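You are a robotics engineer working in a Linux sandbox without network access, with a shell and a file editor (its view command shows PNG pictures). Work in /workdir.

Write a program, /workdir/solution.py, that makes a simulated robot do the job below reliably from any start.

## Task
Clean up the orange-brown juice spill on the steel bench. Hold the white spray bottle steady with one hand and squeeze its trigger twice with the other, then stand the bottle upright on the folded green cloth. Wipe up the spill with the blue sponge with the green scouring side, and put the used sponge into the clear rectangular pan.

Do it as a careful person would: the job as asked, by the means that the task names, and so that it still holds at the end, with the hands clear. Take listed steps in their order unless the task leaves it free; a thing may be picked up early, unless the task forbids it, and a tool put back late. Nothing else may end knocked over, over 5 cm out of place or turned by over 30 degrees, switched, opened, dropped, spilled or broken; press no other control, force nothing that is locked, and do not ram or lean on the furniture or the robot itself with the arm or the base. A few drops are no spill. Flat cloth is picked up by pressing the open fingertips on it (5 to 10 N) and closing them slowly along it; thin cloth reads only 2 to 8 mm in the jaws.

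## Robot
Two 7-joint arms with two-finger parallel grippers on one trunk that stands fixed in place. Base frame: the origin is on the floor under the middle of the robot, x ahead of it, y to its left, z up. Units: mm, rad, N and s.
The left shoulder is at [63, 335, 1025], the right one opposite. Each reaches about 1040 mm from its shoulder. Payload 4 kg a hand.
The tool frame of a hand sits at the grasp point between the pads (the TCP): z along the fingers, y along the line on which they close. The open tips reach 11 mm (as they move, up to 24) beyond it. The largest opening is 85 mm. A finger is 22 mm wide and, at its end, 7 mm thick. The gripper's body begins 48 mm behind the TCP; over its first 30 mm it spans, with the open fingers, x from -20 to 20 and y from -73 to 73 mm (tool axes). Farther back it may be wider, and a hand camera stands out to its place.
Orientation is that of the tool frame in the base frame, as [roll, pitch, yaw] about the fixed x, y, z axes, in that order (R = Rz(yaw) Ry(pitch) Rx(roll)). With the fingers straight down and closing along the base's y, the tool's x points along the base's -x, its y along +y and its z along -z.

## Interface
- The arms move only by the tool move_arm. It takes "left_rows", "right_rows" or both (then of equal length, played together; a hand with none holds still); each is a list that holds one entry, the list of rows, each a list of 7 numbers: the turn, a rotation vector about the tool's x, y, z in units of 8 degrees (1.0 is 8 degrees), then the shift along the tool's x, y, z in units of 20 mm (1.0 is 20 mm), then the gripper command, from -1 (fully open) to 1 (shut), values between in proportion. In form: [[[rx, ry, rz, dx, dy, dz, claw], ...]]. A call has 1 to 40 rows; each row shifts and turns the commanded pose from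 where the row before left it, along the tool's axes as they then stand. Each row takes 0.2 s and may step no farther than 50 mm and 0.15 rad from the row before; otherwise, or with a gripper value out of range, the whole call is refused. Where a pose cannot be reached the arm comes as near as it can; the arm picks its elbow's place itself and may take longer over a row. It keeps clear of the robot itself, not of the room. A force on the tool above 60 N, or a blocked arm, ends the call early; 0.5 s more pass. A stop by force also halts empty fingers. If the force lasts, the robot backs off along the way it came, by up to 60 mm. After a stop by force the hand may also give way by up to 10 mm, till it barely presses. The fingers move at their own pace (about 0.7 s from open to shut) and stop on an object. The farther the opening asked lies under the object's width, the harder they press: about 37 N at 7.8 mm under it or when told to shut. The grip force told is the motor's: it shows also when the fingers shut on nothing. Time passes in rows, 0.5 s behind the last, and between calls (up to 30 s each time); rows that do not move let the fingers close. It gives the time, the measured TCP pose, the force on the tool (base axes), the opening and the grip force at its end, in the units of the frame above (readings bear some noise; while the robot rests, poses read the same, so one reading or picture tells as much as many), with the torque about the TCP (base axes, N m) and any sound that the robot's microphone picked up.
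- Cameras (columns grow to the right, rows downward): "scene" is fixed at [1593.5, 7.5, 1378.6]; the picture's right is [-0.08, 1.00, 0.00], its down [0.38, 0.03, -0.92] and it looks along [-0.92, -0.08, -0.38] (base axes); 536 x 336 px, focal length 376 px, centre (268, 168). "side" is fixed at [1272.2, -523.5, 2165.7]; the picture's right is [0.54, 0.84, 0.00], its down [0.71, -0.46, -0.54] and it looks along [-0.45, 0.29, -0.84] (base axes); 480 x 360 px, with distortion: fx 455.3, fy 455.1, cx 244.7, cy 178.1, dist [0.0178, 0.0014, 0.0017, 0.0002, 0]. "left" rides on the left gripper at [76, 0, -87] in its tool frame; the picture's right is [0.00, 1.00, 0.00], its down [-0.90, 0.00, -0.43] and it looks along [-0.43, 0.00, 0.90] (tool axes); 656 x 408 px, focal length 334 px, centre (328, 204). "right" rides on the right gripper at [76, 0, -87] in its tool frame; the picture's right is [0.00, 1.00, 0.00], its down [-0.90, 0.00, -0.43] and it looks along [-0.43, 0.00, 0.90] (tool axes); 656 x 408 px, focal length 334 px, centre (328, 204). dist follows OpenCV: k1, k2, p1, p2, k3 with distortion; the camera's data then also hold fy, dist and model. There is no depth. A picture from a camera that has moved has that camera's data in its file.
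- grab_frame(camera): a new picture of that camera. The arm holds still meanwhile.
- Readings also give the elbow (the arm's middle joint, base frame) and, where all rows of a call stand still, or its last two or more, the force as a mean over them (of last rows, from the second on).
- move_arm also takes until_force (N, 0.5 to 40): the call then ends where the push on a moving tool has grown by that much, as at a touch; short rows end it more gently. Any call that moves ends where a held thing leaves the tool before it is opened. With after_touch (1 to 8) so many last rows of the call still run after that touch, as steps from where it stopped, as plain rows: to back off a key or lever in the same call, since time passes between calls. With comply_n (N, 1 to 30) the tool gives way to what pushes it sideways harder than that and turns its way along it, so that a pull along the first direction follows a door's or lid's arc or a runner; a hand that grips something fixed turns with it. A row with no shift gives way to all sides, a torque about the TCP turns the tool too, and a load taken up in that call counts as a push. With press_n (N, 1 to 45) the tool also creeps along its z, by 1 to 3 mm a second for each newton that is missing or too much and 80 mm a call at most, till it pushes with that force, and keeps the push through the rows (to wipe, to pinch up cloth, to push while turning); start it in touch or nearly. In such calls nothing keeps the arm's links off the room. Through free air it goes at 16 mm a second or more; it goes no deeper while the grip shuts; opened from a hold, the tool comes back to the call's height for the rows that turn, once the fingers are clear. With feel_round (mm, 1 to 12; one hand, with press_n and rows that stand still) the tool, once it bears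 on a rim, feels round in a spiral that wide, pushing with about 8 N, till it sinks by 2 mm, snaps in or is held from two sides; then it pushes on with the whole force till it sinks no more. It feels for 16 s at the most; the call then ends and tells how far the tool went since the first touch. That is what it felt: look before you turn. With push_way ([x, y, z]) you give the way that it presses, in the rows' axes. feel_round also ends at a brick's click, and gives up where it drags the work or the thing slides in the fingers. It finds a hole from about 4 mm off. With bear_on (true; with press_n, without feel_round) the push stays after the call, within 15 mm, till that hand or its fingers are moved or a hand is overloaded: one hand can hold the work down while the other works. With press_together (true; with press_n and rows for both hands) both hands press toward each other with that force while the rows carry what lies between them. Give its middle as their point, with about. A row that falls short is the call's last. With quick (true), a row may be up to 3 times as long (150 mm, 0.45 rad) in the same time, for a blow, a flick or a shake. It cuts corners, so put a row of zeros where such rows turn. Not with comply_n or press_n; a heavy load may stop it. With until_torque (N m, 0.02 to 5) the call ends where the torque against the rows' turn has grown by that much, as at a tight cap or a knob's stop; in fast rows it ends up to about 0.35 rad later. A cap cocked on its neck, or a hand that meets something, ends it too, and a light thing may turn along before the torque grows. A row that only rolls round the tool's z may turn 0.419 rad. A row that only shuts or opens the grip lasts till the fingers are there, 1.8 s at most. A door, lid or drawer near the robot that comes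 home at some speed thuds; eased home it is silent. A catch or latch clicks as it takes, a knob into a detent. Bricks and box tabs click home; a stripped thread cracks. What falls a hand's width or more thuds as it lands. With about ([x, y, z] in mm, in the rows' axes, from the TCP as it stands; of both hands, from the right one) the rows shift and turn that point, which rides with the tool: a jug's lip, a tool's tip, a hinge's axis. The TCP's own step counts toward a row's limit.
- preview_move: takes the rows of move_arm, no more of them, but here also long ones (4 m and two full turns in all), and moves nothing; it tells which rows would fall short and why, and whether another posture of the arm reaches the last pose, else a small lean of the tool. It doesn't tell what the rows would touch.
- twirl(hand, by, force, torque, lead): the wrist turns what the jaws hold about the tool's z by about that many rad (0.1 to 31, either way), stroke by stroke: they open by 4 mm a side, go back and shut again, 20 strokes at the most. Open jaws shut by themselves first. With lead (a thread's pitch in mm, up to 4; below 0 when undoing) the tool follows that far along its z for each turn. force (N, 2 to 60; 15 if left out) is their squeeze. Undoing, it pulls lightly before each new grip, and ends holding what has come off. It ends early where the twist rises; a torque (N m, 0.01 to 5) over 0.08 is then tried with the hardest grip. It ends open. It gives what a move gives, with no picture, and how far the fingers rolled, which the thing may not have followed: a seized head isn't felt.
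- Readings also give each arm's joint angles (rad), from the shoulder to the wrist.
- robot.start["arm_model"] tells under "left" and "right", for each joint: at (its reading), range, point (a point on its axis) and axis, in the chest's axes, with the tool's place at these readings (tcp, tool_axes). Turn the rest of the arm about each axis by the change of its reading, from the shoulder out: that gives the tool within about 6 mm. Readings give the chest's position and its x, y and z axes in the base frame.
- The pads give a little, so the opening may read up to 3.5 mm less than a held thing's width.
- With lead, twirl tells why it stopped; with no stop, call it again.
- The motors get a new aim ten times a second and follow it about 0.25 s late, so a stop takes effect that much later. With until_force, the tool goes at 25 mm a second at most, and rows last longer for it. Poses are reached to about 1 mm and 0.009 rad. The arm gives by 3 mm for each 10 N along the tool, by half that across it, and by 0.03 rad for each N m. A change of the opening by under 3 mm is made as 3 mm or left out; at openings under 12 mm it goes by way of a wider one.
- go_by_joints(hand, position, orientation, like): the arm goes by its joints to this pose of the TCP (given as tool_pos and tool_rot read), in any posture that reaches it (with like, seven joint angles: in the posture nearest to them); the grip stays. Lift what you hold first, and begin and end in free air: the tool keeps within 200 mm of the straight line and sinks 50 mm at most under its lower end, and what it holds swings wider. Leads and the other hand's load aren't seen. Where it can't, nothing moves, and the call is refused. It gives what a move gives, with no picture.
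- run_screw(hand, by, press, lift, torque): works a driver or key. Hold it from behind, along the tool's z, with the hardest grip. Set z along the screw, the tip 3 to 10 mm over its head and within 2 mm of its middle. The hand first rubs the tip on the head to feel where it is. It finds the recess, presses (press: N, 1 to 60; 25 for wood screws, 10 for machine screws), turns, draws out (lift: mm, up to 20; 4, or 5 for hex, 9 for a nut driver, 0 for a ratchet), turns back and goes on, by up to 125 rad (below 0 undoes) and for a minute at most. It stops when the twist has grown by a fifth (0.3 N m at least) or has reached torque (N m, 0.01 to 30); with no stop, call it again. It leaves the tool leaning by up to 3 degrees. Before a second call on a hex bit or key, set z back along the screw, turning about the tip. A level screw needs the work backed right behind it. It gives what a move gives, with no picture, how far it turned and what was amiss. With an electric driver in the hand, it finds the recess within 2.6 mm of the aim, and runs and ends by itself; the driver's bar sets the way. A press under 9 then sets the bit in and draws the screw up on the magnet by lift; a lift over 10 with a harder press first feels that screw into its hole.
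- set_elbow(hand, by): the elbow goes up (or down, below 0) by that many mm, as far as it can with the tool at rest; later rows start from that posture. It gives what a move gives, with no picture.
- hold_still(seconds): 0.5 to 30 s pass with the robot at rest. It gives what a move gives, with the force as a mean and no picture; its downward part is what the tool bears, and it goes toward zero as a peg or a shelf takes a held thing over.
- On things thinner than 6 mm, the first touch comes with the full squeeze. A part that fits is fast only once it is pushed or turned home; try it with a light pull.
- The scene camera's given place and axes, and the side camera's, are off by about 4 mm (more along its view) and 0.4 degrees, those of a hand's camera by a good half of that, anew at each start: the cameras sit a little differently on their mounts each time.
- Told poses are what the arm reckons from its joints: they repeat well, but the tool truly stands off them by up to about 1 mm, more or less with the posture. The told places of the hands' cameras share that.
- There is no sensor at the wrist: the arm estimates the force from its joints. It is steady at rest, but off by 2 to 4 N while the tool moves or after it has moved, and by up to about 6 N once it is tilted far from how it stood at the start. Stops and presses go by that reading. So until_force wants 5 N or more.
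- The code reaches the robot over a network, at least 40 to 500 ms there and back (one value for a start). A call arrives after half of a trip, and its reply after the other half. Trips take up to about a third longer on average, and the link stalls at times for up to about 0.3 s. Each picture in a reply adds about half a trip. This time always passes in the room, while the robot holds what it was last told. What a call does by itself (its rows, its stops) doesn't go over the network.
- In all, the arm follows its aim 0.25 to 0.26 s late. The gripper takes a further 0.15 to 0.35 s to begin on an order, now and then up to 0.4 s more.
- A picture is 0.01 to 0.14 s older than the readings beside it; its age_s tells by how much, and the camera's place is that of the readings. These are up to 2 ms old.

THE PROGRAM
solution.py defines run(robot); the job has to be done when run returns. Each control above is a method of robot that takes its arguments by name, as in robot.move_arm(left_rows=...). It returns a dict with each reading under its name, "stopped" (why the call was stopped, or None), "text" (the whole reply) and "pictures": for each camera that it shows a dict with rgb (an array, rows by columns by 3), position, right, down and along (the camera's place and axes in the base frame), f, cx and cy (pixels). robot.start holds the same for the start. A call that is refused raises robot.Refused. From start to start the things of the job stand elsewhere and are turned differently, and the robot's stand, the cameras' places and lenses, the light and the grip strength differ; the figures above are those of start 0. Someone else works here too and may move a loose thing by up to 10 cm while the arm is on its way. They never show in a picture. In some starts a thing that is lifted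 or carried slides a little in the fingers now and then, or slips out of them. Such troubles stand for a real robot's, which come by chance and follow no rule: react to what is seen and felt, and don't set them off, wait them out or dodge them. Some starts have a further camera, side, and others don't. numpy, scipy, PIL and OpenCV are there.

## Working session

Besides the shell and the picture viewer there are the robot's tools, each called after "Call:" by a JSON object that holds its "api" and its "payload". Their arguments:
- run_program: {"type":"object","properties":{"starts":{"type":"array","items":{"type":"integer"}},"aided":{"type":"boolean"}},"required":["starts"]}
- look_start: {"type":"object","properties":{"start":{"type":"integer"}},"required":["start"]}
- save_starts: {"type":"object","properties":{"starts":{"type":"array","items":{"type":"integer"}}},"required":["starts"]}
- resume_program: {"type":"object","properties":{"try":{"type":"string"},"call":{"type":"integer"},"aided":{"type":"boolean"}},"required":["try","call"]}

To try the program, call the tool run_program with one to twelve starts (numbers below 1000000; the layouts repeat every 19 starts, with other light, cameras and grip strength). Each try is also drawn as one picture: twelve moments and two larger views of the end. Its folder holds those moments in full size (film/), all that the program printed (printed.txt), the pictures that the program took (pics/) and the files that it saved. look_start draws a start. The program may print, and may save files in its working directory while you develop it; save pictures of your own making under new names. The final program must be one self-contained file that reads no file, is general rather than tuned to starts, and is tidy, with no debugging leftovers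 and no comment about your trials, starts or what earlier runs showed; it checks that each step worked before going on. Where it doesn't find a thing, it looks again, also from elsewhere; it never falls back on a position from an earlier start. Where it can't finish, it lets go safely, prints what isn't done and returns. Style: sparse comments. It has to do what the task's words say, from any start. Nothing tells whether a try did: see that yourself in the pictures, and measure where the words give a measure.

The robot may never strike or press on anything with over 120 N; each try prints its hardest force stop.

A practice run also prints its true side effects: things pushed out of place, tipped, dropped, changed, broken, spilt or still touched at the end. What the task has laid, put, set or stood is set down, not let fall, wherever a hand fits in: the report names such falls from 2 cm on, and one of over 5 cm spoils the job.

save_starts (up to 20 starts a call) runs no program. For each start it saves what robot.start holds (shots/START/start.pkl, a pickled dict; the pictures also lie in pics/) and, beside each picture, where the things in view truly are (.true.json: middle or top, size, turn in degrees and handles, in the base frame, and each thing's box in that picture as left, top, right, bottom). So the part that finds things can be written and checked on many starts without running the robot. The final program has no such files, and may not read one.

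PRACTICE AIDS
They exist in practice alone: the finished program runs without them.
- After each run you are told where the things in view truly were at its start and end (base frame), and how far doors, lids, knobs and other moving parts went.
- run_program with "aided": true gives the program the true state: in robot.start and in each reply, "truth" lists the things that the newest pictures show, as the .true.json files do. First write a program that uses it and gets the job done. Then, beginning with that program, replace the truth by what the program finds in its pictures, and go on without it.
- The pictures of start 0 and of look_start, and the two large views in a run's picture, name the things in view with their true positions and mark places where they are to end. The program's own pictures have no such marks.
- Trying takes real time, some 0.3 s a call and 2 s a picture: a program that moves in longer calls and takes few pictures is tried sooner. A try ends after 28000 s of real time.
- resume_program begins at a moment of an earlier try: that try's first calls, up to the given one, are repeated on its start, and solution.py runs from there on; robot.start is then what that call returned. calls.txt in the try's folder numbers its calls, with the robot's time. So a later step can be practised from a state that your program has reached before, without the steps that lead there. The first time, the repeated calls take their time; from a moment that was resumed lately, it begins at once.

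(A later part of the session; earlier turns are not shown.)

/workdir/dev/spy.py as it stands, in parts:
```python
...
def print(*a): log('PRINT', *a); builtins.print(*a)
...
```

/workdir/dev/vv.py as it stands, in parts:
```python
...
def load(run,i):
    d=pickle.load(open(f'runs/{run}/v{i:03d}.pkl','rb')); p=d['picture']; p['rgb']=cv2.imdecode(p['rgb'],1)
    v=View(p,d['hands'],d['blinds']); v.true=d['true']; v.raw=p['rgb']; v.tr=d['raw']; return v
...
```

```bash
cd /workdir && ls; ls -d runs/* 2>/dev/null | tail -30; cat dev/fake.py dev/vv.py dev/layouts.py dev/dbg.py
```

```text
build.sh
dev
pics
runs
shots
solution.py
src
start0
runs/002_start1
runs/003_start1
runs/004_start1
runs/005_start0
runs/005_start11
runs/005_start13
runs/005_start18
runs/005_start3
runs/005_start7
runs/005_start8
runs/005_start9
runs/006_start1
runs/006_start13
runs/007_start1
runs/008_start13
runs/009_start13
runs/010_start1
runs/011_start1
import sys,pickle,time,traceback,io,contextlib,os
os.environ['OMP_NUM_THREADS']='1';os.environ['OPENBLAS_NUM_THREADS']='1'
sys.path.insert(0,'dev')
exec(''.join(open(f'src/{n}.py').read() for n in('a_geom','b_vision','c_arm','d_job')))
from layouts import layout
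np.set_printoptions(precision=1,suppress=True,linewidth=200)
START=pickle.load(open('shots/0/start.pkl','rb'))
SPILLS=pickle.load(open('dev/spills.pkl','rb')) if os.path.exists('dev/spills.pkl') else {}
def world(n,rng=None):
    T=layout(n); B=T['spray bottle']; S=T['sponge']; C=T['folded cleaning cloth']; P=T['returns pan']
    c=np.array(S['corners'])[:,:2]; e=max([c[1]-c[0],c[2]-c[1]],key=np.linalg.norm)
    W={'bottle':standing(*B['centre'][:2],B['yaw']+180),'sponge':standing(*S['centre'][:2],bearing(e)),'cloth':standing(*C['centre'][:2],C['yaw']),'pan':standing(*P['centre'][:2],P['yaw'])}
    sp=SPILLS.get(n,np.array([min(max(P['centre'][0]+30,690),788),max(-190,P['centre'][1]+200)]))
    if rng is not None:
        R={'bottle':55,'sponge':50,'cloth':95,'pan':95}
        for k in W:
            for _ in range(50):
                a=rng.uniform(0,6.3); r=rng.uniform(0,100) if rng.random()<0.5 else 0
                T=shift(r*math.cos(a),r*math.sin(a),0)@W[k]@yaw(rng.uniform(0,360))
                if T[0,3]>590 and all(np.linalg.norm((T-W[o])[:2,3])>R[k]+R[o]+10 for o in W if o!=k) and np.linalg.norm(T[:2,3]-sp)>R[k]+50: W[k]=T; break
    pts=np.array([(x,y) for x in range(-45,46,3) for y in range(-45,46,3) if (x/42)**2+(y/45)**2<=1])+sp
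    return W,pts
class Fake:
    class Refused(Exception): pass
    def __init__(s,W):
        s.W=W; s.ch={h:Chain(START,h) for h in('left','right')}; s.q={h:np.array(START[h+'_joint angles']) for h in s.ch}
        s.w={h:85. for h in s.ch}; s.f={h:0. for h in s.ch}; s.held={h:None for h in s.ch}; s.t=0; s.start={**START,**s.reply()}; s.worst={}; s.ev=[]
    def pose(s,h):
        p,R=s.ch[h].forward(s.q[h][None])[:2]; T=shift(*p[0]); T[:3,:3]=R[0]; return T
    def reply(s,stopped=None,text=''):
        r={'stopped':stopped,'text':text,'t':s.t}
        for h in s.ch:
            T=s.pose(h); r.update({h+'_tool_pos':T[:3,3],h+'_tool_rot':Rotation.from_matrix(T[:3,:3]).as_euler('xyz'),h+'_joint angles':s.q[h],h+'_gripper_width':s.w[h],h+'_grasp_force':s.f[h]})
        return r
    def note(s,k,v):
        if v<s.worst.get(k,(1e9,))[0]: s.worst[k]=(round(float(v),2),round(s.t))
    def balls(s,h): return np.vstack([placed(s.pose(h),hand_balls(s.w[h])),np.column_stack([s.ch[h].links(s.q[h][None])[0],Chain.LINK_RADII])])
    def check(s,h):
        if s.held[h]: s.W[s.held[h][0]]=s.pose(h)@s.held[h][1]
        b=s.balls(h); s.note('slack',s.ch[h].slack(s.q[h])); s.note('arms',clearance(b[:,:3],b[:,3],[],s.balls('left' if h=='right' else 'right')))
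        s.note('room',clearance(b[:,:3],b[:,3],ROOM[1:]))
        for k,T in s.W.items():
            if np.linalg.norm(apply(T,(0,0,200 if k=='bottle' and h=='right' and s.held['left'] else 50))-s.pose(h)[:3,3])>135:
                s.note(k,clearance(b[:,:3],b[:,3],boxes_of_bottle(T) if k=='bottle' else [box_of(T,SHAPES[k])]))
    def go_by_joints(s,hand,position,orientation,like):
        d=np.abs(np.array(like)-s.q[hand]).max()
        for q in np.linspace(s.q[hand],like,12): s.q[hand]=q; s.check(hand)
        s.t+=3*d+.5; return s.reply()
    def move_arm(s,left_rows=None,right_rows=None,until_force=None,**k):
        h='left' if left_rows else 'right'; rows=(left_rows or right_rows)[0]; T=s.pose(h); text=''; ch=s.ch[h]
        assert len(rows)<=40
        for r in rows:
            assert np.linalg.norm(r[3:6])*20<=50 and np.linalg.norm(r[:3])*math.radians(8)<=0.15 and abs(r[6])<=1,r
            D=shift(*np.array(r[3:6])*20); D[:3,:3]=Rotation.from_rotvec(np.radians(np.array(r[:3])*8)).as_matrix(); T=T@D
            for _ in range(4):
                q=ch.toward(s.q[h][None],T)[0][0]; s.q[h]=np.clip(s.q[h]+np.clip(q-s.q[h],-.3,.3),ch.low,ch.high)
            s.t+=.2; w=(1-r[6])*42.5; s.w[h]=w; s.f[h]=0; P=s.pose(h)
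            if s.held[h] and w>60:
                k=s.held[h][0]; W=s.W[k]; s.W[k]=standing(*W[:2,3],bearing(W[:3,0]),20*(k=='bottle' and W[2,3]>810)); s.held[h]=None; s.ev.append(f'put {k} {W[:3,3]} {bearing(W[:3,0]):.0f}')
            if not s.held[h] and w<55:
                for k,z in(('bottle',85),('sponge',34)):
                    if np.linalg.norm(apply(s.W[k],(0,0,z))-P[:3,3])<20 and not(k=='sponge' and w<40):
                        if k=='sponge':
                            s.ev.append(f'skew{(bearing(s.W[k][:3,1])-bearing(P[:3,1])+90)%180-90:.0f} cant{math.degrees(math.asin(P[2,1])):.0f} lean{math.degrees(math.acos(-P[2,2])):.0f}')
                            lean=math.degrees(math.atan2(P[2,0],-P[2,2])); s.W[k]=P@np.linalg.inv(sponge_grip(lean))
                        s.held[h]=(k,np.linalg.inv(P)@s.W[k]); s.ev.append(f'{h[0]} takes {k} h{heading_of(P):.0f}')
                if np.linalg.norm(apply(s.W['bottle'],(10,0,202))-P[:3,3])<15 and w<48: s.w[h]=48; s.f[h]=30; text='heard: click'
            if s.held[h]: s.w[h],s.f[h]=(56.4,37) if s.held[h][0]=='bottle' else (w,5)
            s.check(h)
            if until_force and s.held[h]:
                k=s.held[h][0]; W=s.W[k]; floor=820 if k=='bottle' and np.linalg.norm((W-s.W['cloth'])[:2,3])<80 else 801
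                if W[2,3]<floor: return s.reply('force')
        s.t+=.5; return s.reply(None,text)
def trial(n,seed=None):
    W,pts=world(n,None if seed is None else np.random.default_rng(seed)); F=Fake(W)
    desc=' '.join(f'{k[0]}({T[0,3]:.0f},{T[1,3]:.0f},{bearing(T[:3,0]):.0f})' for k,T in W.items())
    class V:
        plain=1
        def sample(s,a,p): return np.ones(p.shape[:-1])
    Job.look=lambda s,*a:[V()]; Job.find=lambda s,name,v,near=None: F.W[name].copy() if name=='bottle' or near is None else min((F.W[name]@yaw(a) for a in(0,180)),key=lambda T:gap(T,near)[1])
    g=globals(); g['find_spill']=lambda v:pts; g['find_traces']=lambda v,s:([],1); g['refit_bottle']=lambda v,p,m:(1,F.W['bottle'].copy())
    t=time.time(); o=io.StringIO()
    with contextlib.redirect_stdout(o):
        try: run(F)
        except Exception: print(traceback.format_exc()[-600:])
    out=o.getvalue().strip().split('\n'); ok=out==['The job is done.']; bad={k:v for k,v in F.worst.items() if v[0]<(0.05 if k=='slack' else 5)}
    return ok and not bad,f"{n}/{seed} {desc} cpu{time.time()-t:.0f} t{F.t:.0f} {'' if ok else out[:3]+out[-1:]} {bad or ''}\n      "+'; '.join(F.ev[:12])
if __name__=='__main__':
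    from multiprocessing import Pool
    if sys.argv[1]=='r': jobs=[(s%19,s) for s in range(int(sys.argv[2]),int(sys.argv[3]))]
    else: jobs=[(int(a),) for a in sys.argv[1:]]
    with Pool(2) as p: R=p.starmap(trial,jobs,1)
    for ok,txt in R:
        if not ok or sys.argv[1]!='r': print(txt)
    print(sum(r[0] for r in R),'of',len(R))
import pickle,glob,sys,time,os
os.environ['OMP_NUM_THREADS']='1';os.environ['OPENBLAS_NUM_THREADS']='1'
exec(''.join(open(f'src/{n}.py').read() for n in('a_geom','b_vision','c_arm','d_job')))
np.set_printoptions(precision=1,suppress=True,linewidth=200)
def load(run,i):
    d=pickle.load(open(f'runs/{run}/v{i:03d}.pkl','rb')); p=d['picture']; p['rgb']=cv2.imdecode(p['rgb'],1)
    v=View(p,d['hands'],d['blinds']); v.true=d['true']; v.raw=p['rgb']; v.tr=d['raw']; return v
def overlay(v,T=None,mask='clear'):
    im=v.raw[:,:,::-1].copy(); m=getattr(v,mask)==0; im[m]//=2; im[m,2]+=60
    if T is not None:
        rays=BOTTLE_MIDDLES-apply(np.linalg.inv(T),v.origin); f=(rays*BOTTLE_NORMALS).sum(1)<0
        for q,c in zip(v.project(apply(T,BOTTLE_FACES[f])),BOTTLE_COLOURS[f]):
            cv2.polylines(im,[(np.clip(q,-2000,2000)*16).astype(np.int32)],True,{1:(255,128,0),2:(0,0,255),3:(255,0,255),4:(0,200,255)}[c],1,cv2.LINE_AA,4)
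    return im
def sheet(ims,cols=2,out='dev/m1.png',w=656):
    ims=[cv2.resize(i,(w,w*408//656),interpolation=cv2.INTER_AREA) for i in ims]
    while len(ims)%cols: ims.append(np.zeros_like(ims[0]))
    cv2.imwrite(out,np.vstack([np.hstack(ims[i:i+cols]) for i in range(0,len(ims),cols)]))
import json,glob,numpy as np,math
def layout(n):
    T={}
    for f in sorted(glob.glob(f'shots/{n}/pics/*.true.json')):
        for t in json.load(open(f))['things']: T[t['name']]=t
    return T
if __name__=='__main__':
  for n in range(19):
    T=layout(n); B=T['spray bottle']; S=T['sponge']; C=T['folded cleaning cloth']; P=T['returns pan']
    c=np.array(S['corners'])[:,:2]; e=max([c[1]-c[0],c[2]-c[1]],key=np.linalg.norm)
    print(n,'B',B['centre'][:2],(B['yaw']+360)%360-180,'S',S['centre'][:2],round((math.degrees(math.atan2(e[1],e[0]))+90)%180-90),'C',C['centre'][:2],C['yaw'],'P',P['centre'][:2],(P['yaw']+90)%180-90)
import sys
src=open('dev/fake.py').read().split("if __name__")[0]; exec(src)
np.set_printoptions(precision=2)
om=Fake.move_arm; og=Fake.go_by_joints
def show(s,h,tag):
    T=s.pose(h); el=s.ch[h].forward(s.q[h][None])[2][0,3]
    print(f't{s.t:.0f}',tag,h,T[:3,3].round(),f'h{heading_of(T):.0f} q',s.q[h],'el',el.round(),file=sys.stderr)
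A,B=float(sys.argv[3]),float(sys.argv[4])
def m(s,**k):
    r=om(s,**k)
    if A<s.t<B: show(s,'left' if 'left_rows' in k else 'right','m')
    return r
def g(s,**k):
    r=og(s,**k)
    if A<s.t<B: show(s,k['hand'],'J')
    return r
Fake.move_arm=m; Fake.go_by_joints=g
print(trial(int(sys.argv[1]),None if sys.argv[2]=='-' else int(sys.argv[2]))[1])
```

```bash
cd /workdir && cut -c1-210 runs/006_start1/log.txt | head -150; cat dev/x1.py; ls runs/011_start1; cat runs/011_start1/printed.txt | cut -c1-250
```

```text
> survey
  1 t1.8 mo1 l [ 344  154 1164] F[0 0 0] w0.0 g32.2 
  2 t10.4 go l [ 650  280 1200] F[0 0 1] w0.0 g32.1 
  3 t12.2 mo1 r [ 418 -192 1142] F[0 0 0] w0.0 g32.8 
  4 t19.0 mo30 r [ 650 -280 1200] F[-2 -1  0] w0.0 g31.9 
  7 t20.5 mo1 l [ 650  280 1200] F[ 1 -1 -1] w0.0 g32.0 
  8 t23.9 mo12 l [ 470  381 1200] F[ 1  0 -3] w0.0 g32.9 
  9 t24.8 mo1 r [ 650 -280 1200] F[-2  0 -1] w0.0 g32.7 
  10 t28.2 mo12 r [ 469 -380 1201] F[ 0  0 -2] w0.0 g31.7 
    SEE find_bottle bottle v[0, 1, 2, 3] q0.29 at [677. 155. 800.] -88 err 1.8 -0.0 (0.8s)
    SEE find_slab sponge v[0, 1, 2, 3] q0.61 at [ 656. -232.  800.] 84 err 3.2 0.4 (0.4s)
    SEE find_slab cloth v[0, 1, 2, 3] q0.60 at [768. 396. 800.] 84 err 4.5 -2.0 (0.4s)
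    SEE find_pan pan v[0, 1, 2, 3] q0.43 at [ 747. -455.  800.] 70 err 2.2 1.5 (1.4s)
    SEE spill (array([ 787. , -223.5]), array([76., 90.]))
> plan_spraying
   plan cost 1.4
  13 t35.0 go r [ 477 -361 1162] F[-1  0 -3] w0.0 g32.6 
  14 t37.3 go r [ 470 -381 1200] F[ 0  1 -3] w0.0 g32.1 
> take left bottle
  15 t39.1 mo1 l [ 470  381 1200] F[ 1 -2 -2] w85.3 g0.1 
  16 t42.8 go l [ 672  303 1041] F[-2 -2  0] w85.3 g0.1 
    SEE refit_bottle bottle v[4, 5] q0.42 at [674. 148. 800.] -90 err 5.8 -2.0 (0.1s)
  19 t46.0 mo10 l [674 257 911] F[ 0  0 -2] w85.3 g0.2 
    SEE refit_bottle bottle v[6, 7] q0.49 at [674.  147.5 800. ] -91 err 6.3 -3.0 (0.0s)
  22 t48.9 mo7 l [674 160 885] F[-1  0  0] w85.3 g0.1 
  23 t50.8 mo1 l [675 161 886] F[2 1 3] w56.4 g39.8 | bottle [674.0, 151.0, 935.0] y91.0 t0 
  24 t52.2 mo3 l [674 160 935] F[-1  0 -9] w56.4 g39.1 | bottle [674.0, 151.0, 984.0] y91.0 t0 
> spray
  25 t56.7 mo18 l [752 181 957] F[ 0 -1 -9] w56.4 g38.8 | bottle [756.0, 139.0, 985.0] y98.0 t45 
  26 t58.6 mo1 r [ 470 -380 1200] F[ 0  0 -3] w85.3 g0.0 
  27 t60.2 go r [ 462 -324 1224] F[ 0  0 -3] w85.3 g0.0 
  28 t65.4 go r [ 717 -158 1120] F[-1  0 -2] w85.3 g0.1 
  !! refused go_by_joints was refused: it found no way there; nothing moved
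PRINT Trouble: go_by_joints was refused: it found no way there; nothing moved.
> free_hands
  30 t68.7 mo12 l [747 245 942] F[ 0 -2 -9] w56.4 g39.5 | bottle [748.0, 235.0, 991.0] y97.0 t1 
> shift_to left
  31 t69.7 mo2 l [765 229 933] F[ 0 -1 -9] w56.4 g39.9 | bottle [766.0, 219.0, 983.0] y97.0 t0 
> set_down left
  32 t73.4 mo15 l [767 230 886] F[ 0  0 -3] w56.4 g39.3 | bottle [768.0, 220.0, 935.0] y97.0 t0 stopped in row 15 (left hand): the force on the tool changed by as much as was asked; the commanded pose now lies 
> let_go left
  33 t75.3 mo1 l [767 230 886] F[ 1 -3 -2] w85.3 g0.0 
  34 t77.9 mo10 l [760 304 991] F[ 1 -1 -2] w85.3 g0.0 
    SEE refit_bottle bottle v[8, 9] q0.67 at [765.4 217.1 800. ] -84 err 5.0 -1.2 (0.0s)
  37 t79.4 mo1 l [759 304 991] F[ 1 -1 -1] w85.3 g0.0 
  38 t80.6 mo11 l [756 334 999] F[ 0 -1 -1] w85.3 g0.1 
> survey
  39 t82.7 mo1 l [756 333 999] F[0 0 0] w0.0 g22.9 
  40 t86.4 go l [ 748  324 1276] F[ 1  0 -2] w0.0 g23.1 
  41 t90.0 go l [ 650  280 1200] F[ 2  0 -2] w0.0 g23.8 
  42 t91.9 mo1 r [ 717 -159 1120] F[-1 -1 -1] w0.0 g32.3 
  43 t96.7 go r [ 650 -280 1200] F[-1  0 -1] w0.0 g32.5 
  46 t98.1 mo1 l [ 650  280 1200] F[ 0  0 -1] w0.0 g22.7 
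  47 t101.3 mo12 l [ 470  378 1200] F[ 0 -2 -3] w0.0 g23.0 
  48 t102.2 mo1 r [ 650 -280 1200] F[0 0 0] w0.0 g32.4 
  49 t106.5 go r [ 491 -320 1114] F[-1 -1 -1] w0.0 g32.3 
  50 t110.7 go r [ 470 -380 1200] F[-1  0 -3] w0.0 g31.9 
    SEE find_bottle bottle v[10, 11, 12, 13] q0.35 at [769.5 221.5 800. ] -84 err 1.7 -1.0 (0.8s)
    SEE find_slab sponge v[10, 11, 12, 13] q0.62 at [ 656. -232.  800.] 84 err 3.2 0.4 (0.4s)
    SEE find_slab cloth v[10, 11, 12, 13] q0.64 at [768. 396. 800.] 84 err 4.5 -2.0 (0.4s)
    SEE find_pan pan v[10, 11, 12, 13] q0.43 at [ 747. -455.  800.] 70 err 2.2 1.5 (1.4s)
> plan_spraying
   plan cost 6.5
  53 t117.2 go r [ 470 -380 1200] F[-1  0 -3] w0.0 g32.5 
> take left bottle
  54 t119.0 mo1 l [ 470  379 1200] F[ 0 -2 -2] w85.3 g0.1 
  55 t121.9 go l [ 667  453 1117] F[0 0 0] w85.3 g0.0 
  56 t124.8 go l [760 309 990] F[-1  1  1] w85.3 g0.1 
    SEE refit_bottle bottle v[14, 15] q0.51 at [766.  217.5 800. ] -84 err 4.4 -0.5 (0.0s)
  59 t127.3 mo6 l [756 305 905] F[0 0 0] w85.3 g0.0 
    SEE refit_bottle bottle v[16, 17] q0.46 at [766.  215.5 800. ] -88 err 6.3 -4.5 (0.0s)
  62 t129.8 mo6 l [766 229 885] F[ 0  0 -1] w85.3 g0.1 
  63 t131.9 mo1 l [766 229 885] F[ 0 -1  0] w56.4 g39.6 | bottle [766.0, 219.0, 935.0] y96.0 t0 
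  64 t133.3 mo3 l [766 229 934] F[  0  -1 -10] w56.4 g39.2 | bottle [766.0, 219.0, 984.0] y96.0 t0 
> spray
  65 t136.9 mo14 l [752 181 958] F[ 1 -1 -9] w56.4 g39.7 | bottle [756.0, 139.0, 986.0] y100.0 t46 
  66 t138.8 mo1 r [ 471 -380 1200] F[-1  0 -2] w85.3 g0.1 
  67 t140.4 go r [ 453 -324 1241] F[ 0  0 -2] w85.3 g0.0 
  68 t145.7 go r [ 701 -206 1099] F[ 0 -1  0] w85.3 g0.0 
  !! refused go_by_joints was refused: it found no way there; nothing moved
PRINT Trouble: go_by_joints was refused: it found no way there; nothing moved.
> free_hands
  70 t146.6 mo1 r [ 701 -206 1099] F[ 0 -1  0] w85.3 g0.2 
  71 t149.5 mo11 r [ 612 -236 1217] F[-2 -1 -2] w85.3 g0.1 
  72 t152.5 mo12 l [746 245 942] F[ 1 -1 -8] w56.4 g38.8 | bottle [747.0, 235.0, 991.0] y98.0 t1 
> shift_to left
  73 t153.7 mo2 l [726 230 934] F[ 0  0 -8] w56.4 g39.1 | bottle [727.0, 219.0, 984.0] y98.0 t0 
> set_down left
  74 t157.4 mo15 l [727 230 885] F[ 0 -1 -4] w56.4 g39.0 | bottle [727.0, 220.0, 935.0] y98.0 t0 stopped in row 15 (left hand): the force on the tool changed by as much as was asked; the commanded pose now lies
> let_go left
  75 t158.6 mo1 l [726 230 886] F[ 0 -1  0] w84.8 g0.0 
  76 t161.2 mo10 l [719 305 990] F[ 0 -1 -1] w84.8 g0.1 
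    SEE refit_bottle bottle v[18, 19] q0.57 at [723.9 216.9 800. ] -85 err 5.4 -3.4 (0.0s)
  79 t162.7 mo1 l [719 305 990] F[ 0 -1 -1] w84.8 g0.1 
  80 t168.6 mo11 l [ 710  409 1077] F[-1 -2 -2] w84.8 g0.1 
> survey
  81 t170.6 mo1 l [ 710  408 1078] F[ 0 -1 -2] w0.0 g23.6 
  82 t173.8 go l [ 726  273 1203] F[-2 -1 -1] w0.0 g24.3 
  83 t176.7 go l [ 650  280 1200] F[ 0  0 -2] w0.0 g24.0 
  84 t178.7 mo1 r [ 612 -235 1216] F[-2  0  0] w0.0 g32.4 
  85 t182.2 go r [ 650 -280 1200] F[0 0 0] w0.0 g32.0 
  88 t183.7 mo1 l [ 650  280 1200] F[ 0  0 -2] w0.0 g24.8 
  89 t187.1 mo12 l [ 470  381 1200] F[ 1  0 -2] w0.0 g23.9 
  90 t187.9 mo1 r [ 650 -280 1200] F[ 0 -1  0] w0.0 g31.8 
  91 t191.4 mo12 r [ 469 -379 1201] F[-1  0 -3] w0.0 g32.0 
    SEE find_bottle bottle v[20, 21, 22, 23] q0.37 at [729.  222.5 800. ] -84 err 2.4 -1.5 (0.7s)
    SEE find_slab sponge v[20, 21, 22, 23] q0.61 at [ 656. -232.  800.] 84 err 3.2 0.4 (0.4s)
    SEE find_slab cloth v[20, 21, 22, 23] q0.66 at [767. 395. 800.] 84 err 5.8 -2.0 (0.4s)
    SEE find_pan pan v[20, 21, 22, 23] q0.44 at [ 747. -456.  800.] 70 err 2.8 1.5 (1.4s)
> plan_spraying
   plan cost 1.2
  94 t197.7 go r [ 480 -361 1153] F[-1  0 -2] w0.0 g32.6 
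  95 t200.1 go r [ 470 -380 1201] F[-1 -1 -2] w0.0 g32.1 
> take left bottle
  96 t202.0 mo1 l [ 470  381 1200] F[ 1 -1 -2] w85.3 g0.0 
  97 t203.7 go l [ 403  361 1313] F[ 1 -1 -3] w85.3 g0.1 
  98 t207.8 go l [ 708  304 1152] F[-1  0 -1] w85.3 g0.0 
  99 t209.4 go l [719 310 989] F[0 0 0] w85.3 g0.1 
    SEE refit_bottle bottle v[24, 25] q0.53 at [725. 217. 800.] -84 err 4.8 -2.0 (0.0s)
  102 t211.9 mo6 l [716 305 906] F[ 0  0 -1] w85.3 g0.1 
    SEE refit_bottle bottle v[26, 27] q0.44 at [725. 215. 800.] -86 err 6.7 -4.0 (0.0s)
  105 t214.4 mo6 l [724 229 885] F[-1  2  2] w85.3 g0.1 
  106 t216.3 mo1 l [725 229 886] F[3 0 1] w56.4 g39.6 | bottle [725.0, 219.0, 935.0] y96.0 t0 
  107 t217.7 mo3 l [725 228 934] F[-1 -3 -8] w56.4 g39.2 | bottle [725.0, 218.0, 983.0] y96.0 t0 
> spray
  108 t221.2 mo14 l [752 181 958] F[-1  2 -9] w56.4 g39.2 | bottle [755.0, 139.0, 986.0] y98.0 t45 
  109 t223.0 mo1 r [ 470 -380 1200] F[-1  0 -3] w85.3 g0.1 
  110 t224.7 go r [ 464 -324 1220] F[ 0  0 -2] w85.3 g0.0 
  111 t229.8 go r [ 712 -172 1104] F[-1 -1 -1] w85.3 g0.0 
  !! refused go_by_joints was refused: it found no way there; nothing moved
PRINT Trouble: go_by_joints was refused: it found no way there; nothing moved.
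> free_hands
  113 t233.0 mo12 l [746 245 941] F[ 0  0 -7] w56.4 g39.2 | bottle [746.0, 235.0, 991.0] y97.0 t0 
> shift_to left
  114 t234.2 mo2 l [726 229 934] F[-2 -1 -9] w56.4 g39.6 | bottle [727.0, 219.0, 984.0] y97.0 t0 
> set_down left
  115 t237.9 mo15 l [726 229 886] F[ 0 -2 -5] w56.4 g40.0 | bottle [727.0, 219.0, 935.0] y97.0 t0 stopped in row 15 (left hand): the force on the tool changed by as much as was asked; the commanded pose now lie
> let_go left
  116 t239.8 mo1 l [726 229 886] F[ 0  0 -2] w85.3 g0.0 
  117 t242.4 mo10 l [719 305 991] F[ 0 -1 -2] w85.3 g0.1 
    SEE refit_bottle bottle v[28, 29] q0.46 at [724.7 215.7 800. ] -84 err 5.7 -1.4 (0.0s)
  120 t243.9 mo1 l [719 305 991] F[ 0 -1 -2] w85.3 g0.1 
  121 t249.4 mo11 l [ 710  409 1079] F[ 0 -2 -2] w85.3 g0.1 
> survey
  122 t251.4 mo1 l [ 710  409 1079] F[ 0 -2  0] w0.0 g32.0 
  123 t254.4 go l [ 724  269 1201] F[ 0  0 -2] w0.0 g32.2 
  124 t257.4 go l [ 650  280 1200] F[ 2 -1 -2] w0.0 g32.1 
  125 t259.2 mo1 r [ 712 -172 1104] F[-1  0 -1] w0.0 g28.1 
  126 t262.1 go r [ 687 -113 1163] F[-1  2 -3] w0.0 g28.5 
  127 t265.0 go r [ 651 -280 1200] F[-1  0 -1] w0.0 g28.4 

np.set_printoptions(precision=2, suppress=True, linewidth=200)
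def run(robot):
    job = Job(robot); L, R = job.arms; q0 = R.joints; L.claw = 1
    def go(q):
        p, M = R.chain.forward(q[None])[:2]
        try:
            job.link.call("go_by_joints", hand='right', position=p[0].tolist(), orientation=Rotation.from_matrix(M[0]).as_euler("xyz").tolist(), like=q.tolist()); return 'ok'
        except Trouble as e: return 'REFUSED'
    g = np.array([0.79,0.87,-0.34,1.91,-0.89,-1.54,-0.32])
    def probe():
        for by, op in ((.15,0),(.3,0),(.15,.3)):
            q = g - [0,by,0,op,0,0,0]; r = go(q); print(by, op, r, go(q0) if r == 'ok' else '')
    probe()
    L.move(shift(-60, 330, 0) @ L.pose, step=15); print('left moved', L.pose[:3,3])
    probe()
    print('to base goal', go(g))
    for by in (.04, .08, .12, .16, .2, .24, .28):
        print(by, go(g - [0,by,0,0,0,0,0]), R.pose[:3,3].round(), end=' | ')
calls.txt
film
film.png
printed.txt
solution.py
0.15 0 REFUSED 
0.3 0 REFUSED 
0.15 0.3 REFUSED 
left moved [692.4 512.8 957.5]
0.15 0 REFUSED 
0.3 0 REFUSED 
0.15 0.3 REFUSED 
to base goal ok
0.04 ok [ 593.   62. 1047.] | 0.08 ok [ 592.   61. 1073.] | 0.12 ok [ 590.   59. 1099.] | 0.16 ok [ 588.   57. 1125.] | 0.2 ok [ 585.   54. 1150.] | 0.24 ok [ 581.   50. 1175.] | 0.28 ok [ 576.   45. 1201.] | 
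```

```bash
cd /workdir && grep -n -B4 -A3 "not in the hand" runs/006_start13/log.txt | cut -c1-330; grep -n "PRINT" runs/006_start13/log.txt | cut -c1-200; cat runs/006_start13/printed.txt | tail -5 | cut -c1-300; python3 -c "
import pickle
s=pickle.load(open('shots/0/start.pkl','rb'));print(s['arm_model']['left']['range'])"
```

```text
102-    SEE refit_bottle bottle v[22, 23] q0.56 at [714.  204.5 800. ] -88 err 9.8 -5.5 (0.1s)
103-  90 t223.1 mo8 l [713 219 887] F[1 2 4] w85.3 g0.0 | bottle [718.0, 210.0, 935.0] y97.0 t0 
104-  91 t225.6 mo1 l [714 218 887] F[4 1 4] w56.5 g42.4 | bottle [714.0, 208.0, 935.0] y94.0 t0 
105-  92 t227.2 mo3 l [714 218 938] F[1 2 4] w56.5 g2.3 | bottle [715.0, 211.0, 936.0] y75.0 t4 
106:PRINT Trouble: the bottle is not in the hand.
107-> free_hands
108-  93 t229.5 mo1 l [715 217 938] F[0 1 2] w85.3 g0.0 | bottle [725.0, 206.0, 935.0] y77.0 t0 
109-  94 t232.7 mo11 l [ 711  324 1024] F[2 1 2] w85.3 g0.0 
--
222-    SEE refit_bottle bottle v[50, 51] q0.46 at [718.  216.5 800. ] -104 err 1.9 0.0 (0.0s)
223-  186 t439.5 mo7 r [716 204 885] F[ 0 -1  0] w85.3 g0.0 
224-  187 t442.3 mo1 r [715 204 885] F[-2  0  0] w56.5 g42.5 | bottle [718.0, 216.0, 935.0] y76.0 t0 
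225-  188 t444.8 mo3 r [715 206 942] F[-1  0 -2] w47.9 g41.0 | bottle [716.0, 211.0, 935.0] y74.0 t2 stopped in row 3 (right hand): the held thing left the tool; the commanded pose is now the measured one
226:PRINT Trouble: the bottle is not in the hand.
227-> free_hands
228-  189 t446.6 mo1 r [715 206 943] F[-1  0  0] w85.3 g0.0 | bottle [712.0, 212.0, 935.0] y74.0 t0 
229-  190 t449.8 mo11 r [ 689  102 1025] F[ 0  0 -2] w85.3 g0.1 
65:PRINT Trouble: the cloth is not where it was.
106:PRINT Trouble: the bottle is not in the hand.
139:PRINT Trouble: the right hand did not arrive: stopped in row 3 (right hand): the arm was blocked; the commanded pose is now the measured one.
143:PRINT Trouble: the right hand did not arrive: it fell short.
184:PRINT Trouble: the right hand did not arrive: stopped in row 3 (right hand): the arm was blocked; the commanded pose is now the measured one.
226:PRINT Trouble: the bottle is not in the hand.
298:PRINT Trouble: the cloth is not where it was.
345:PRINT Trouble: the cloth is not where it was.
358:PRINT Trouble: the left hand did not arrive: it fell short.
418:PRINT Trouble: the cloth is not where it was.
460:PRINT Trouble: the cloth is not where it was.
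473:PRINT Not done: standing the bottle on the cloth; wiping up the spill; putting the sponge into the pan.
Trouble: the cloth is not where it was.
Trouble: the left hand did not arrive: it fell short.
Trouble: the cloth is not where it was.
Trouble: the cloth is not where it was.
Not done: standing the bottle on the cloth; wiping up the spill; putting the sponge into the pan.
[[-3.05433, 3.05433], [-2.19911, 2.19911], [-3.05433, 3.05433], [0.03491, 2.53073], [-3.05433, 3.05433], [-2.04204, 2.04204], [-3.05433, 3.05433]]
```

```bash
cd /workdir && grep -n -A14 "> spray" runs/006_start13/log.txt | cut -c1-230 | head -120
```

```text
31:> spray
32-  27 t76.0 mo28 l [702 180 958] F[ 0  2 -6] w56.5 g42.8 | bottle [705.0, 132.0, 979.0] y99.0 t45 
33-  28 t78.3 mo1 r [ 470 -380 1199] F[-1  0  0] w85.3 g0.0 
34-  29 t81.3 go r [ 447 -348 1119] F[0 2 0] w85.3 g0.1 
35-  30 t84.1 go r [ 488 -345 1148] F[ 0 -1 -1] w85.3 g0.1 
36-  31 t87.2 go r [ 555 -188 1184] F[ 1 -3  0] w85.3 g0.0 
37-  32 t90.1 go r [ 542   63 1021] F[ 1 -2  0] w85.3 g0.0 
38-    SEE refit_bottle bottle v[8] q0.70 at [696.4 234.1 883.3] -89 err 10.1 -8.0 (0.0s)
39-  34 t93.0 mo4 r [ 619   76 1020] F[ 1 -1 -1] w85.3 g0.1 
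40-    SEE refit_bottle bottle v[9] q0.69 at [696.4 233.  881.7] -83 err 9.5 -1.7 (0.0s)
41-  36 t96.4 mo7 r [ 711   82 1015] F[ 0 -2  0] w85.3 g0.0 
42-> squeeze
43-  37 t98.0 mo1 r [ 711   82 1015] F[ 0 -2  0] w67.3 g0.0 
44-  38 t101.7 mo11 r [ 708   90 1022] F[-2  0  1] w42.8 g23.0 | bottle [706.0, 133.0, 980.0] y99.0 t42 heard: click 
45-  39 t104.7 mo7 r [ 711   82 1015] F[0 0 0] w63.7 g0.4 
```

```bash
cd /workdir && sed -n '1,66p;300,346p' runs/006_start13/log.txt | cut -c1-200
```

```text
> survey
  1 t1.9 mo1 l [ 433  156 1132] F[0 0 0] w0.0 g34.3 
  2 t8.9 mo30 l [ 650  280 1200] F[-2  1  1] w0.0 g34.9 
  3 t11.3 mo1 r [ 339 -163 1181] F[0 0 1] w0.0 g34.5 
  4 t18.4 mo30 r [ 650 -281 1200] F[0 0 0] w0.0 g34.6 
  7 t21.3 mo1 l [ 649  280 1200] F[-1  1  1] w0.0 g34.8 
  8 t25.2 mo12 l [ 471  380 1201] F[-2  0  1] w0.0 g34.6 
  9 t26.4 mo1 r [ 650 -281 1200] F[0 1 0] w0.0 g34.9 
  10 t31.7 go r [ 470 -380 1200] F[-1  1  0] w0.0 g34.5 
    SEE find_bottle bottle v[0, 1, 2, 3] q0.26 at [680.  71. 800.] -19 err 5.7 -0.0 (0.9s)
    SEE find_slab sponge v[0, 1, 2, 3] q0.56 at [ 623. -132.  800.] 48 err 3.0 0.3 (0.3s)
    SEE find_slab cloth v[0, 1, 2, 3] q0.65 at [714. 427. 800.] 81 err 4.5 0.0 (0.4s)
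    SEE find_pan pan v[0, 1, 2, 3] q0.42 at [ 658. -396.  800.] 26 err 5.1 0.5 (1.5s)
    SEE spill (array([ 736.9, -223.8]), array([80., 86.]))
> plan_spraying
   plan cost 5.8
  13 t39.4 mo4 r [ 470 -380 1200] F[ 0  0 -1] w0.0 g34.1 
> take left bottle
  14 t41.7 mo1 l [ 470  380 1200] F[-2  0  2] w85.3 g0.1 
  15 t43.6 go l [ 422  333 1291] F[-3 -1  2] w85.3 g0.0 
  16 t48.7 go l [ 535  393 1026] F[-3  0  0] w85.3 g0.1 
  17 t53.9 go l [ 582  107 1164] F[-2  0  0] w85.3 g0.2 
  18 t56.1 go l [597 100 990] F[-2 -1  2] w85.3 g0.0 
    SEE refit_bottle bottle v[4, 5] q0.25 at [676.  72. 800.] -21 err 7.2 -2.0 (0.0s)
    SEE find_bottle bottle v[4, 5] q0.28 at [679.  75. 800.] -23 err 3.0 -4.0 (0.3s)
  21 t60.5 mo6 l [597 110 906] F[-2  0  1] w85.3 g0.0 
    SEE refit_bottle bottle v[6, 7] q0.40 at [675.   71.5 800. ] -23 err 8.3 -4.5 (0.0s)
  24 t64.6 mo6 l [663  76 886] F[-2  0  1] w85.3 g0.1 
  25 t67.0 mo1 l [664  77 887] F[-1  3  3] w56.9 g42.6 | bottle [682.0, 68.0, 935.0] y159.0 t2 
  26 t69.3 mo3 l [664  76 935] F[-3  1 -7] w56.9 g42.7 | bottle [682.0, 67.0, 983.0] y159.0 t1 
> spray
  27 t76.0 mo28 l [702 180 958] F[ 0  2 -6] w56.5 g42.8 | bottle [705.0, 132.0, 979.0] y99.0 t45 
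  28 t78.3 mo1 r [ 470 -380 1199] F[-1  0  0] w85.3 g0.0 
  29 t81.3 go r [ 447 -348 1119] F[0 2 0] w85.3 g0.1 
  30 t84.1 go r [ 488 -345 1148] F[ 0 -1 -1] w85.3 g0.1 
  31 t87.2 go r [ 555 -188 1184] F[ 1 -3  0] w85.3 g0.0 
  32 t90.1 go r [ 542   63 1021] F[ 1 -2  0] w85.3 g0.0 
    SEE refit_bottle bottle v[8] q0.70 at [696.4 234.1 883.3] -89 err 10.1 -8.0 (0.0s)
  34 t93.0 mo4 r [ 619   76 1020] F[ 1 -1 -1] w85.3 g0.1 
    SEE refit_bottle bottle v[9] q0.69 at [696.4 233.  881.7] -83 err 9.5 -1.7 (0.0s)
  36 t96.4 mo7 r [ 711   82 1015] F[ 0 -2  0] w85.3 g0.0 
> squeeze
  37 t98.0 mo1 r [ 711   82 1015] F[ 0 -2  0] w67.3 g0.0 
  38 t101.7 mo11 r [ 708   90 1022] F[-2  0  1] w42.8 g23.0 | bottle [706.0, 133.0, 980.0] y99.0 t42 heard: click 
  39 t104.7 mo7 r [ 711   82 1015] F[0 0 0] w63.7 g0.4 
  40 t106.3 mo1 r [ 710   83 1015] F[ 1 -1  0] w85.3 g0.1 
  41 t108.6 mo6 r [ 620   72 1014] F[ 1 -1 -1] w85.3 g0.0 
  42 t109.8 mo1 r [ 621   72 1013] F[ 1 -1 -1] w85.3 g0.0 
    SEE refit_bottle bottle v[10] q0.70 at [697.9 227.3 876.1] -83 err 7.8 -2.4 (0.0s)
  44 t113.2 mo7 r [ 711   84 1018] F[ 1 -1 -1] w85.3 g0.0 
> squeeze
  45 t114.8 mo1 r [ 711   84 1019] F[ 1 -1  0] w67.3 g0.0 
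  46 t118.4 mo11 r [ 708   93 1026] F[-3  2  1] w42.8 g23.9 | bottle [706.0, 134.0, 982.0] y98.0 t39 heard: click 
  47 t120.9 mo7 r [ 711   84 1020] F[1 1 0] w63.7 g0.8 | bottle [705.0, 135.0, 981.0] y98.0 t40 
  48 t122.6 mo1 r [ 711   84 1019] F[ 1  0 -1] w85.3 g0.1 
  49 t125.0 mo6 r [ 621   75 1018] F[ 1 -1 -2] w85.3 g0.2 
  50 t126.5 mo3 r [ 541   67 1017] F[1 0 0] w85.3 g0.0 
    SEE refit_bottle bottle v[11] q0.71 at [697.9 227.6 877.6] -86 err 7.6 -4.1 (0.1s)
  52 t130.5 go r [ 547 -207 1191] F[ 1 -1  0] w85.3 g0.1 
  53 t133.7 go r [ 463 -359 1134] F[ 2 -1 -1] w85.3 g0.0 
  54 t138.5 go r [ 470 -381 1200] F[0 0 1] w85.3 g0.0 
> stand_bottle
  55 t141.5 mo10 l [696 243 948] F[ 0  0 -6] w56.5 g40.3 | bottle [698.0, 223.0, 995.0] y97.0 t0 
    SEE find_slab cloth v[12, 13] q0.33 at [709. 403. 800.] 80 err 28.2 -1.5 (0.2s)
PRINT Trouble: the cloth is not where it was.
> free_hands
  248 t566.7 mo1 l [677 172 941] F[ 2  0 -6] w56.2 g42.4 
> shift_to left
  249 t568.3 mo2 l [678 189 936] F[ 3  1 -6] w56.2 g41.8 | bottle [677.0, 180.0, 983.0] y82.0 t0 
> set_down left
  250 t572.4 mo16 l [679 188 887] F[ 3  0 -2] w56.2 g41.7 | bottle [678.0, 180.0, 935.0] y82.0 t0 stopped in row 16 (left hand): the force on the tool changed by as much as was asked; the commanded po
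> let_go left
  251 t574.2 mo1 l [679 188 887] F[3 0 2] w85.3 g0.2 
  252 t577.2 mo10 l [691 264 992] F[2 0 1] w85.3 g0.1 
    SEE refit_bottle bottle v[70, 71] q0.47 at [677.2 182.  800. ] -100 err 1.2 -2.4 (0.0s)
  255 t580.4 mo1 l [691 263 993] F[2 0 1] w85.3 g0.1 
  256 t582.0 mo11 l [ 696  303 1003] F[2 1 2] w85.3 g0.1 
> survey
  257 t584.4 mo1 l [ 696  303 1003] F[1 0 2] w0.0 g34.6 
  258 t588.6 go l [ 720  304 1266] F[-1 -1  1] w0.0 g34.6 
  259 t592.7 go l [ 650  280 1200] F[-1  0  1] w0.0 g34.5 
  260 t595.1 mo1 r [ 470 -380 1200] F[1 0 0] w0.0 g34.4 
  261 t599.0 mo14 r [ 650 -280 1201] F[1 1 0] w0.0 g34.6 
  264 t601.9 mo1 l [ 650  280 1200] F[-1  1  1] w0.0 g34.8 
  265 t605.5 mo12 l [ 470  379 1200] F[-1  0  2] w0.0 g34.6 
  266 t606.7 mo1 r [ 650 -280 1200] F[0 0 1] w0.0 g34.2 
  267 t611.4 go r [ 495 -322 1116] F[2 0 1] w0.0 g34.2 
  268 t616.0 go r [ 470 -381 1200] F[0 1 0] w0.0 g35.0 
    SEE find_bottle bottle v[72, 73, 74, 75] q0.37 at [675.5 181.  800. ] -96 err 2.8 2.0 (0.9s)
    SEE find_slab sponge v[72, 73, 74, 75] q0.62 at [ 623. -132.  800.] 47 err 3.0 -1.2 (0.3s)
    SEE find_slab cloth v[72, 73, 74, 75] q0.67 at [708. 429. 800.] 82 err 4.5 1.5 (0.4s)
    SEE find_pan pan v[72, 73, 74, 75] q0.41 at [ 658. -395.  800.] 26 err 5.4 0.5 (1.2s)
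> plan_spraying
   plan cost 4.1
  271 t624.6 go r [ 470 -380 1200] F[ 0  1 -1] w0.0 g35.0 
> take left bottle
  272 t626.6 mo1 l [ 470  380 1200] F[-1  0  2] w85.3 g0.1 
  273 t631.2 go l [685 268 990] F[2 1 2] w85.3 g0.1 
    SEE refit_bottle bottle v[76, 77] q0.50 at [676.  181.5 800. ] -101 err 2.2 -2.5 (0.0s)
  276 t635.2 mo6 l [692 269 905] F[1 0 2] w85.3 g0.1 
    SEE refit_bottle bottle v[78, 79] q0.58 at [673.5 168.5 800. ] -102 err 13.8 -3.5 (0.1s)
    SEE find_bottle bottle v[78, 79] q0.58 at [673. 165. 800.] -102 err 17.3 -4.0 (0.4s)
  279 t639.9 mo7 l [677 184 887] F[3 4 5] w85.3 g0.0 | bottle [677.0, 175.0, 935.0] y82.0 t0 
  280 t641.1 mo1 l [677 182 887] F[4 4 8] w85.3 g0.1 | bottle [677.0, 173.0, 935.0] y82.0 t0 
  281 t643.5 mo1 l [676 180 887] F[4 3 7] w56.2 g42.4 | bottle [674.0, 171.0, 935.0] y80.0 t0 
  282 t646.0 mo3 l [675 179 933] F[ 3 -2  1] w51.1 g42.5 
  283 t647.5 mo1 l [676 181 933] F[ 2  0 -8] w51.1 g42.4 | bottle [674.0, 174.0, 936.0] y78.0 t1 
> stand_bottle
  284 t648.6 mo1 l [676 181 945] F[ 2  0 -7] w51.1 g42.6 | bottle [674.0, 174.0, 947.0] y78.0 t1 
  285 t650.6 mo1 l [676 182 941] F[ 2  0 -6] w51.1 g42.5 | bottle [674.0, 175.0, 943.0] y78.0 t1 
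    SEE find_slab cloth v[80, 81] q0.31 at [710. 403. 800.] 80 err 28.1 -1.5 (0.2s)
PRINT Trouble: the cloth is not where it was.
> free_hands
```

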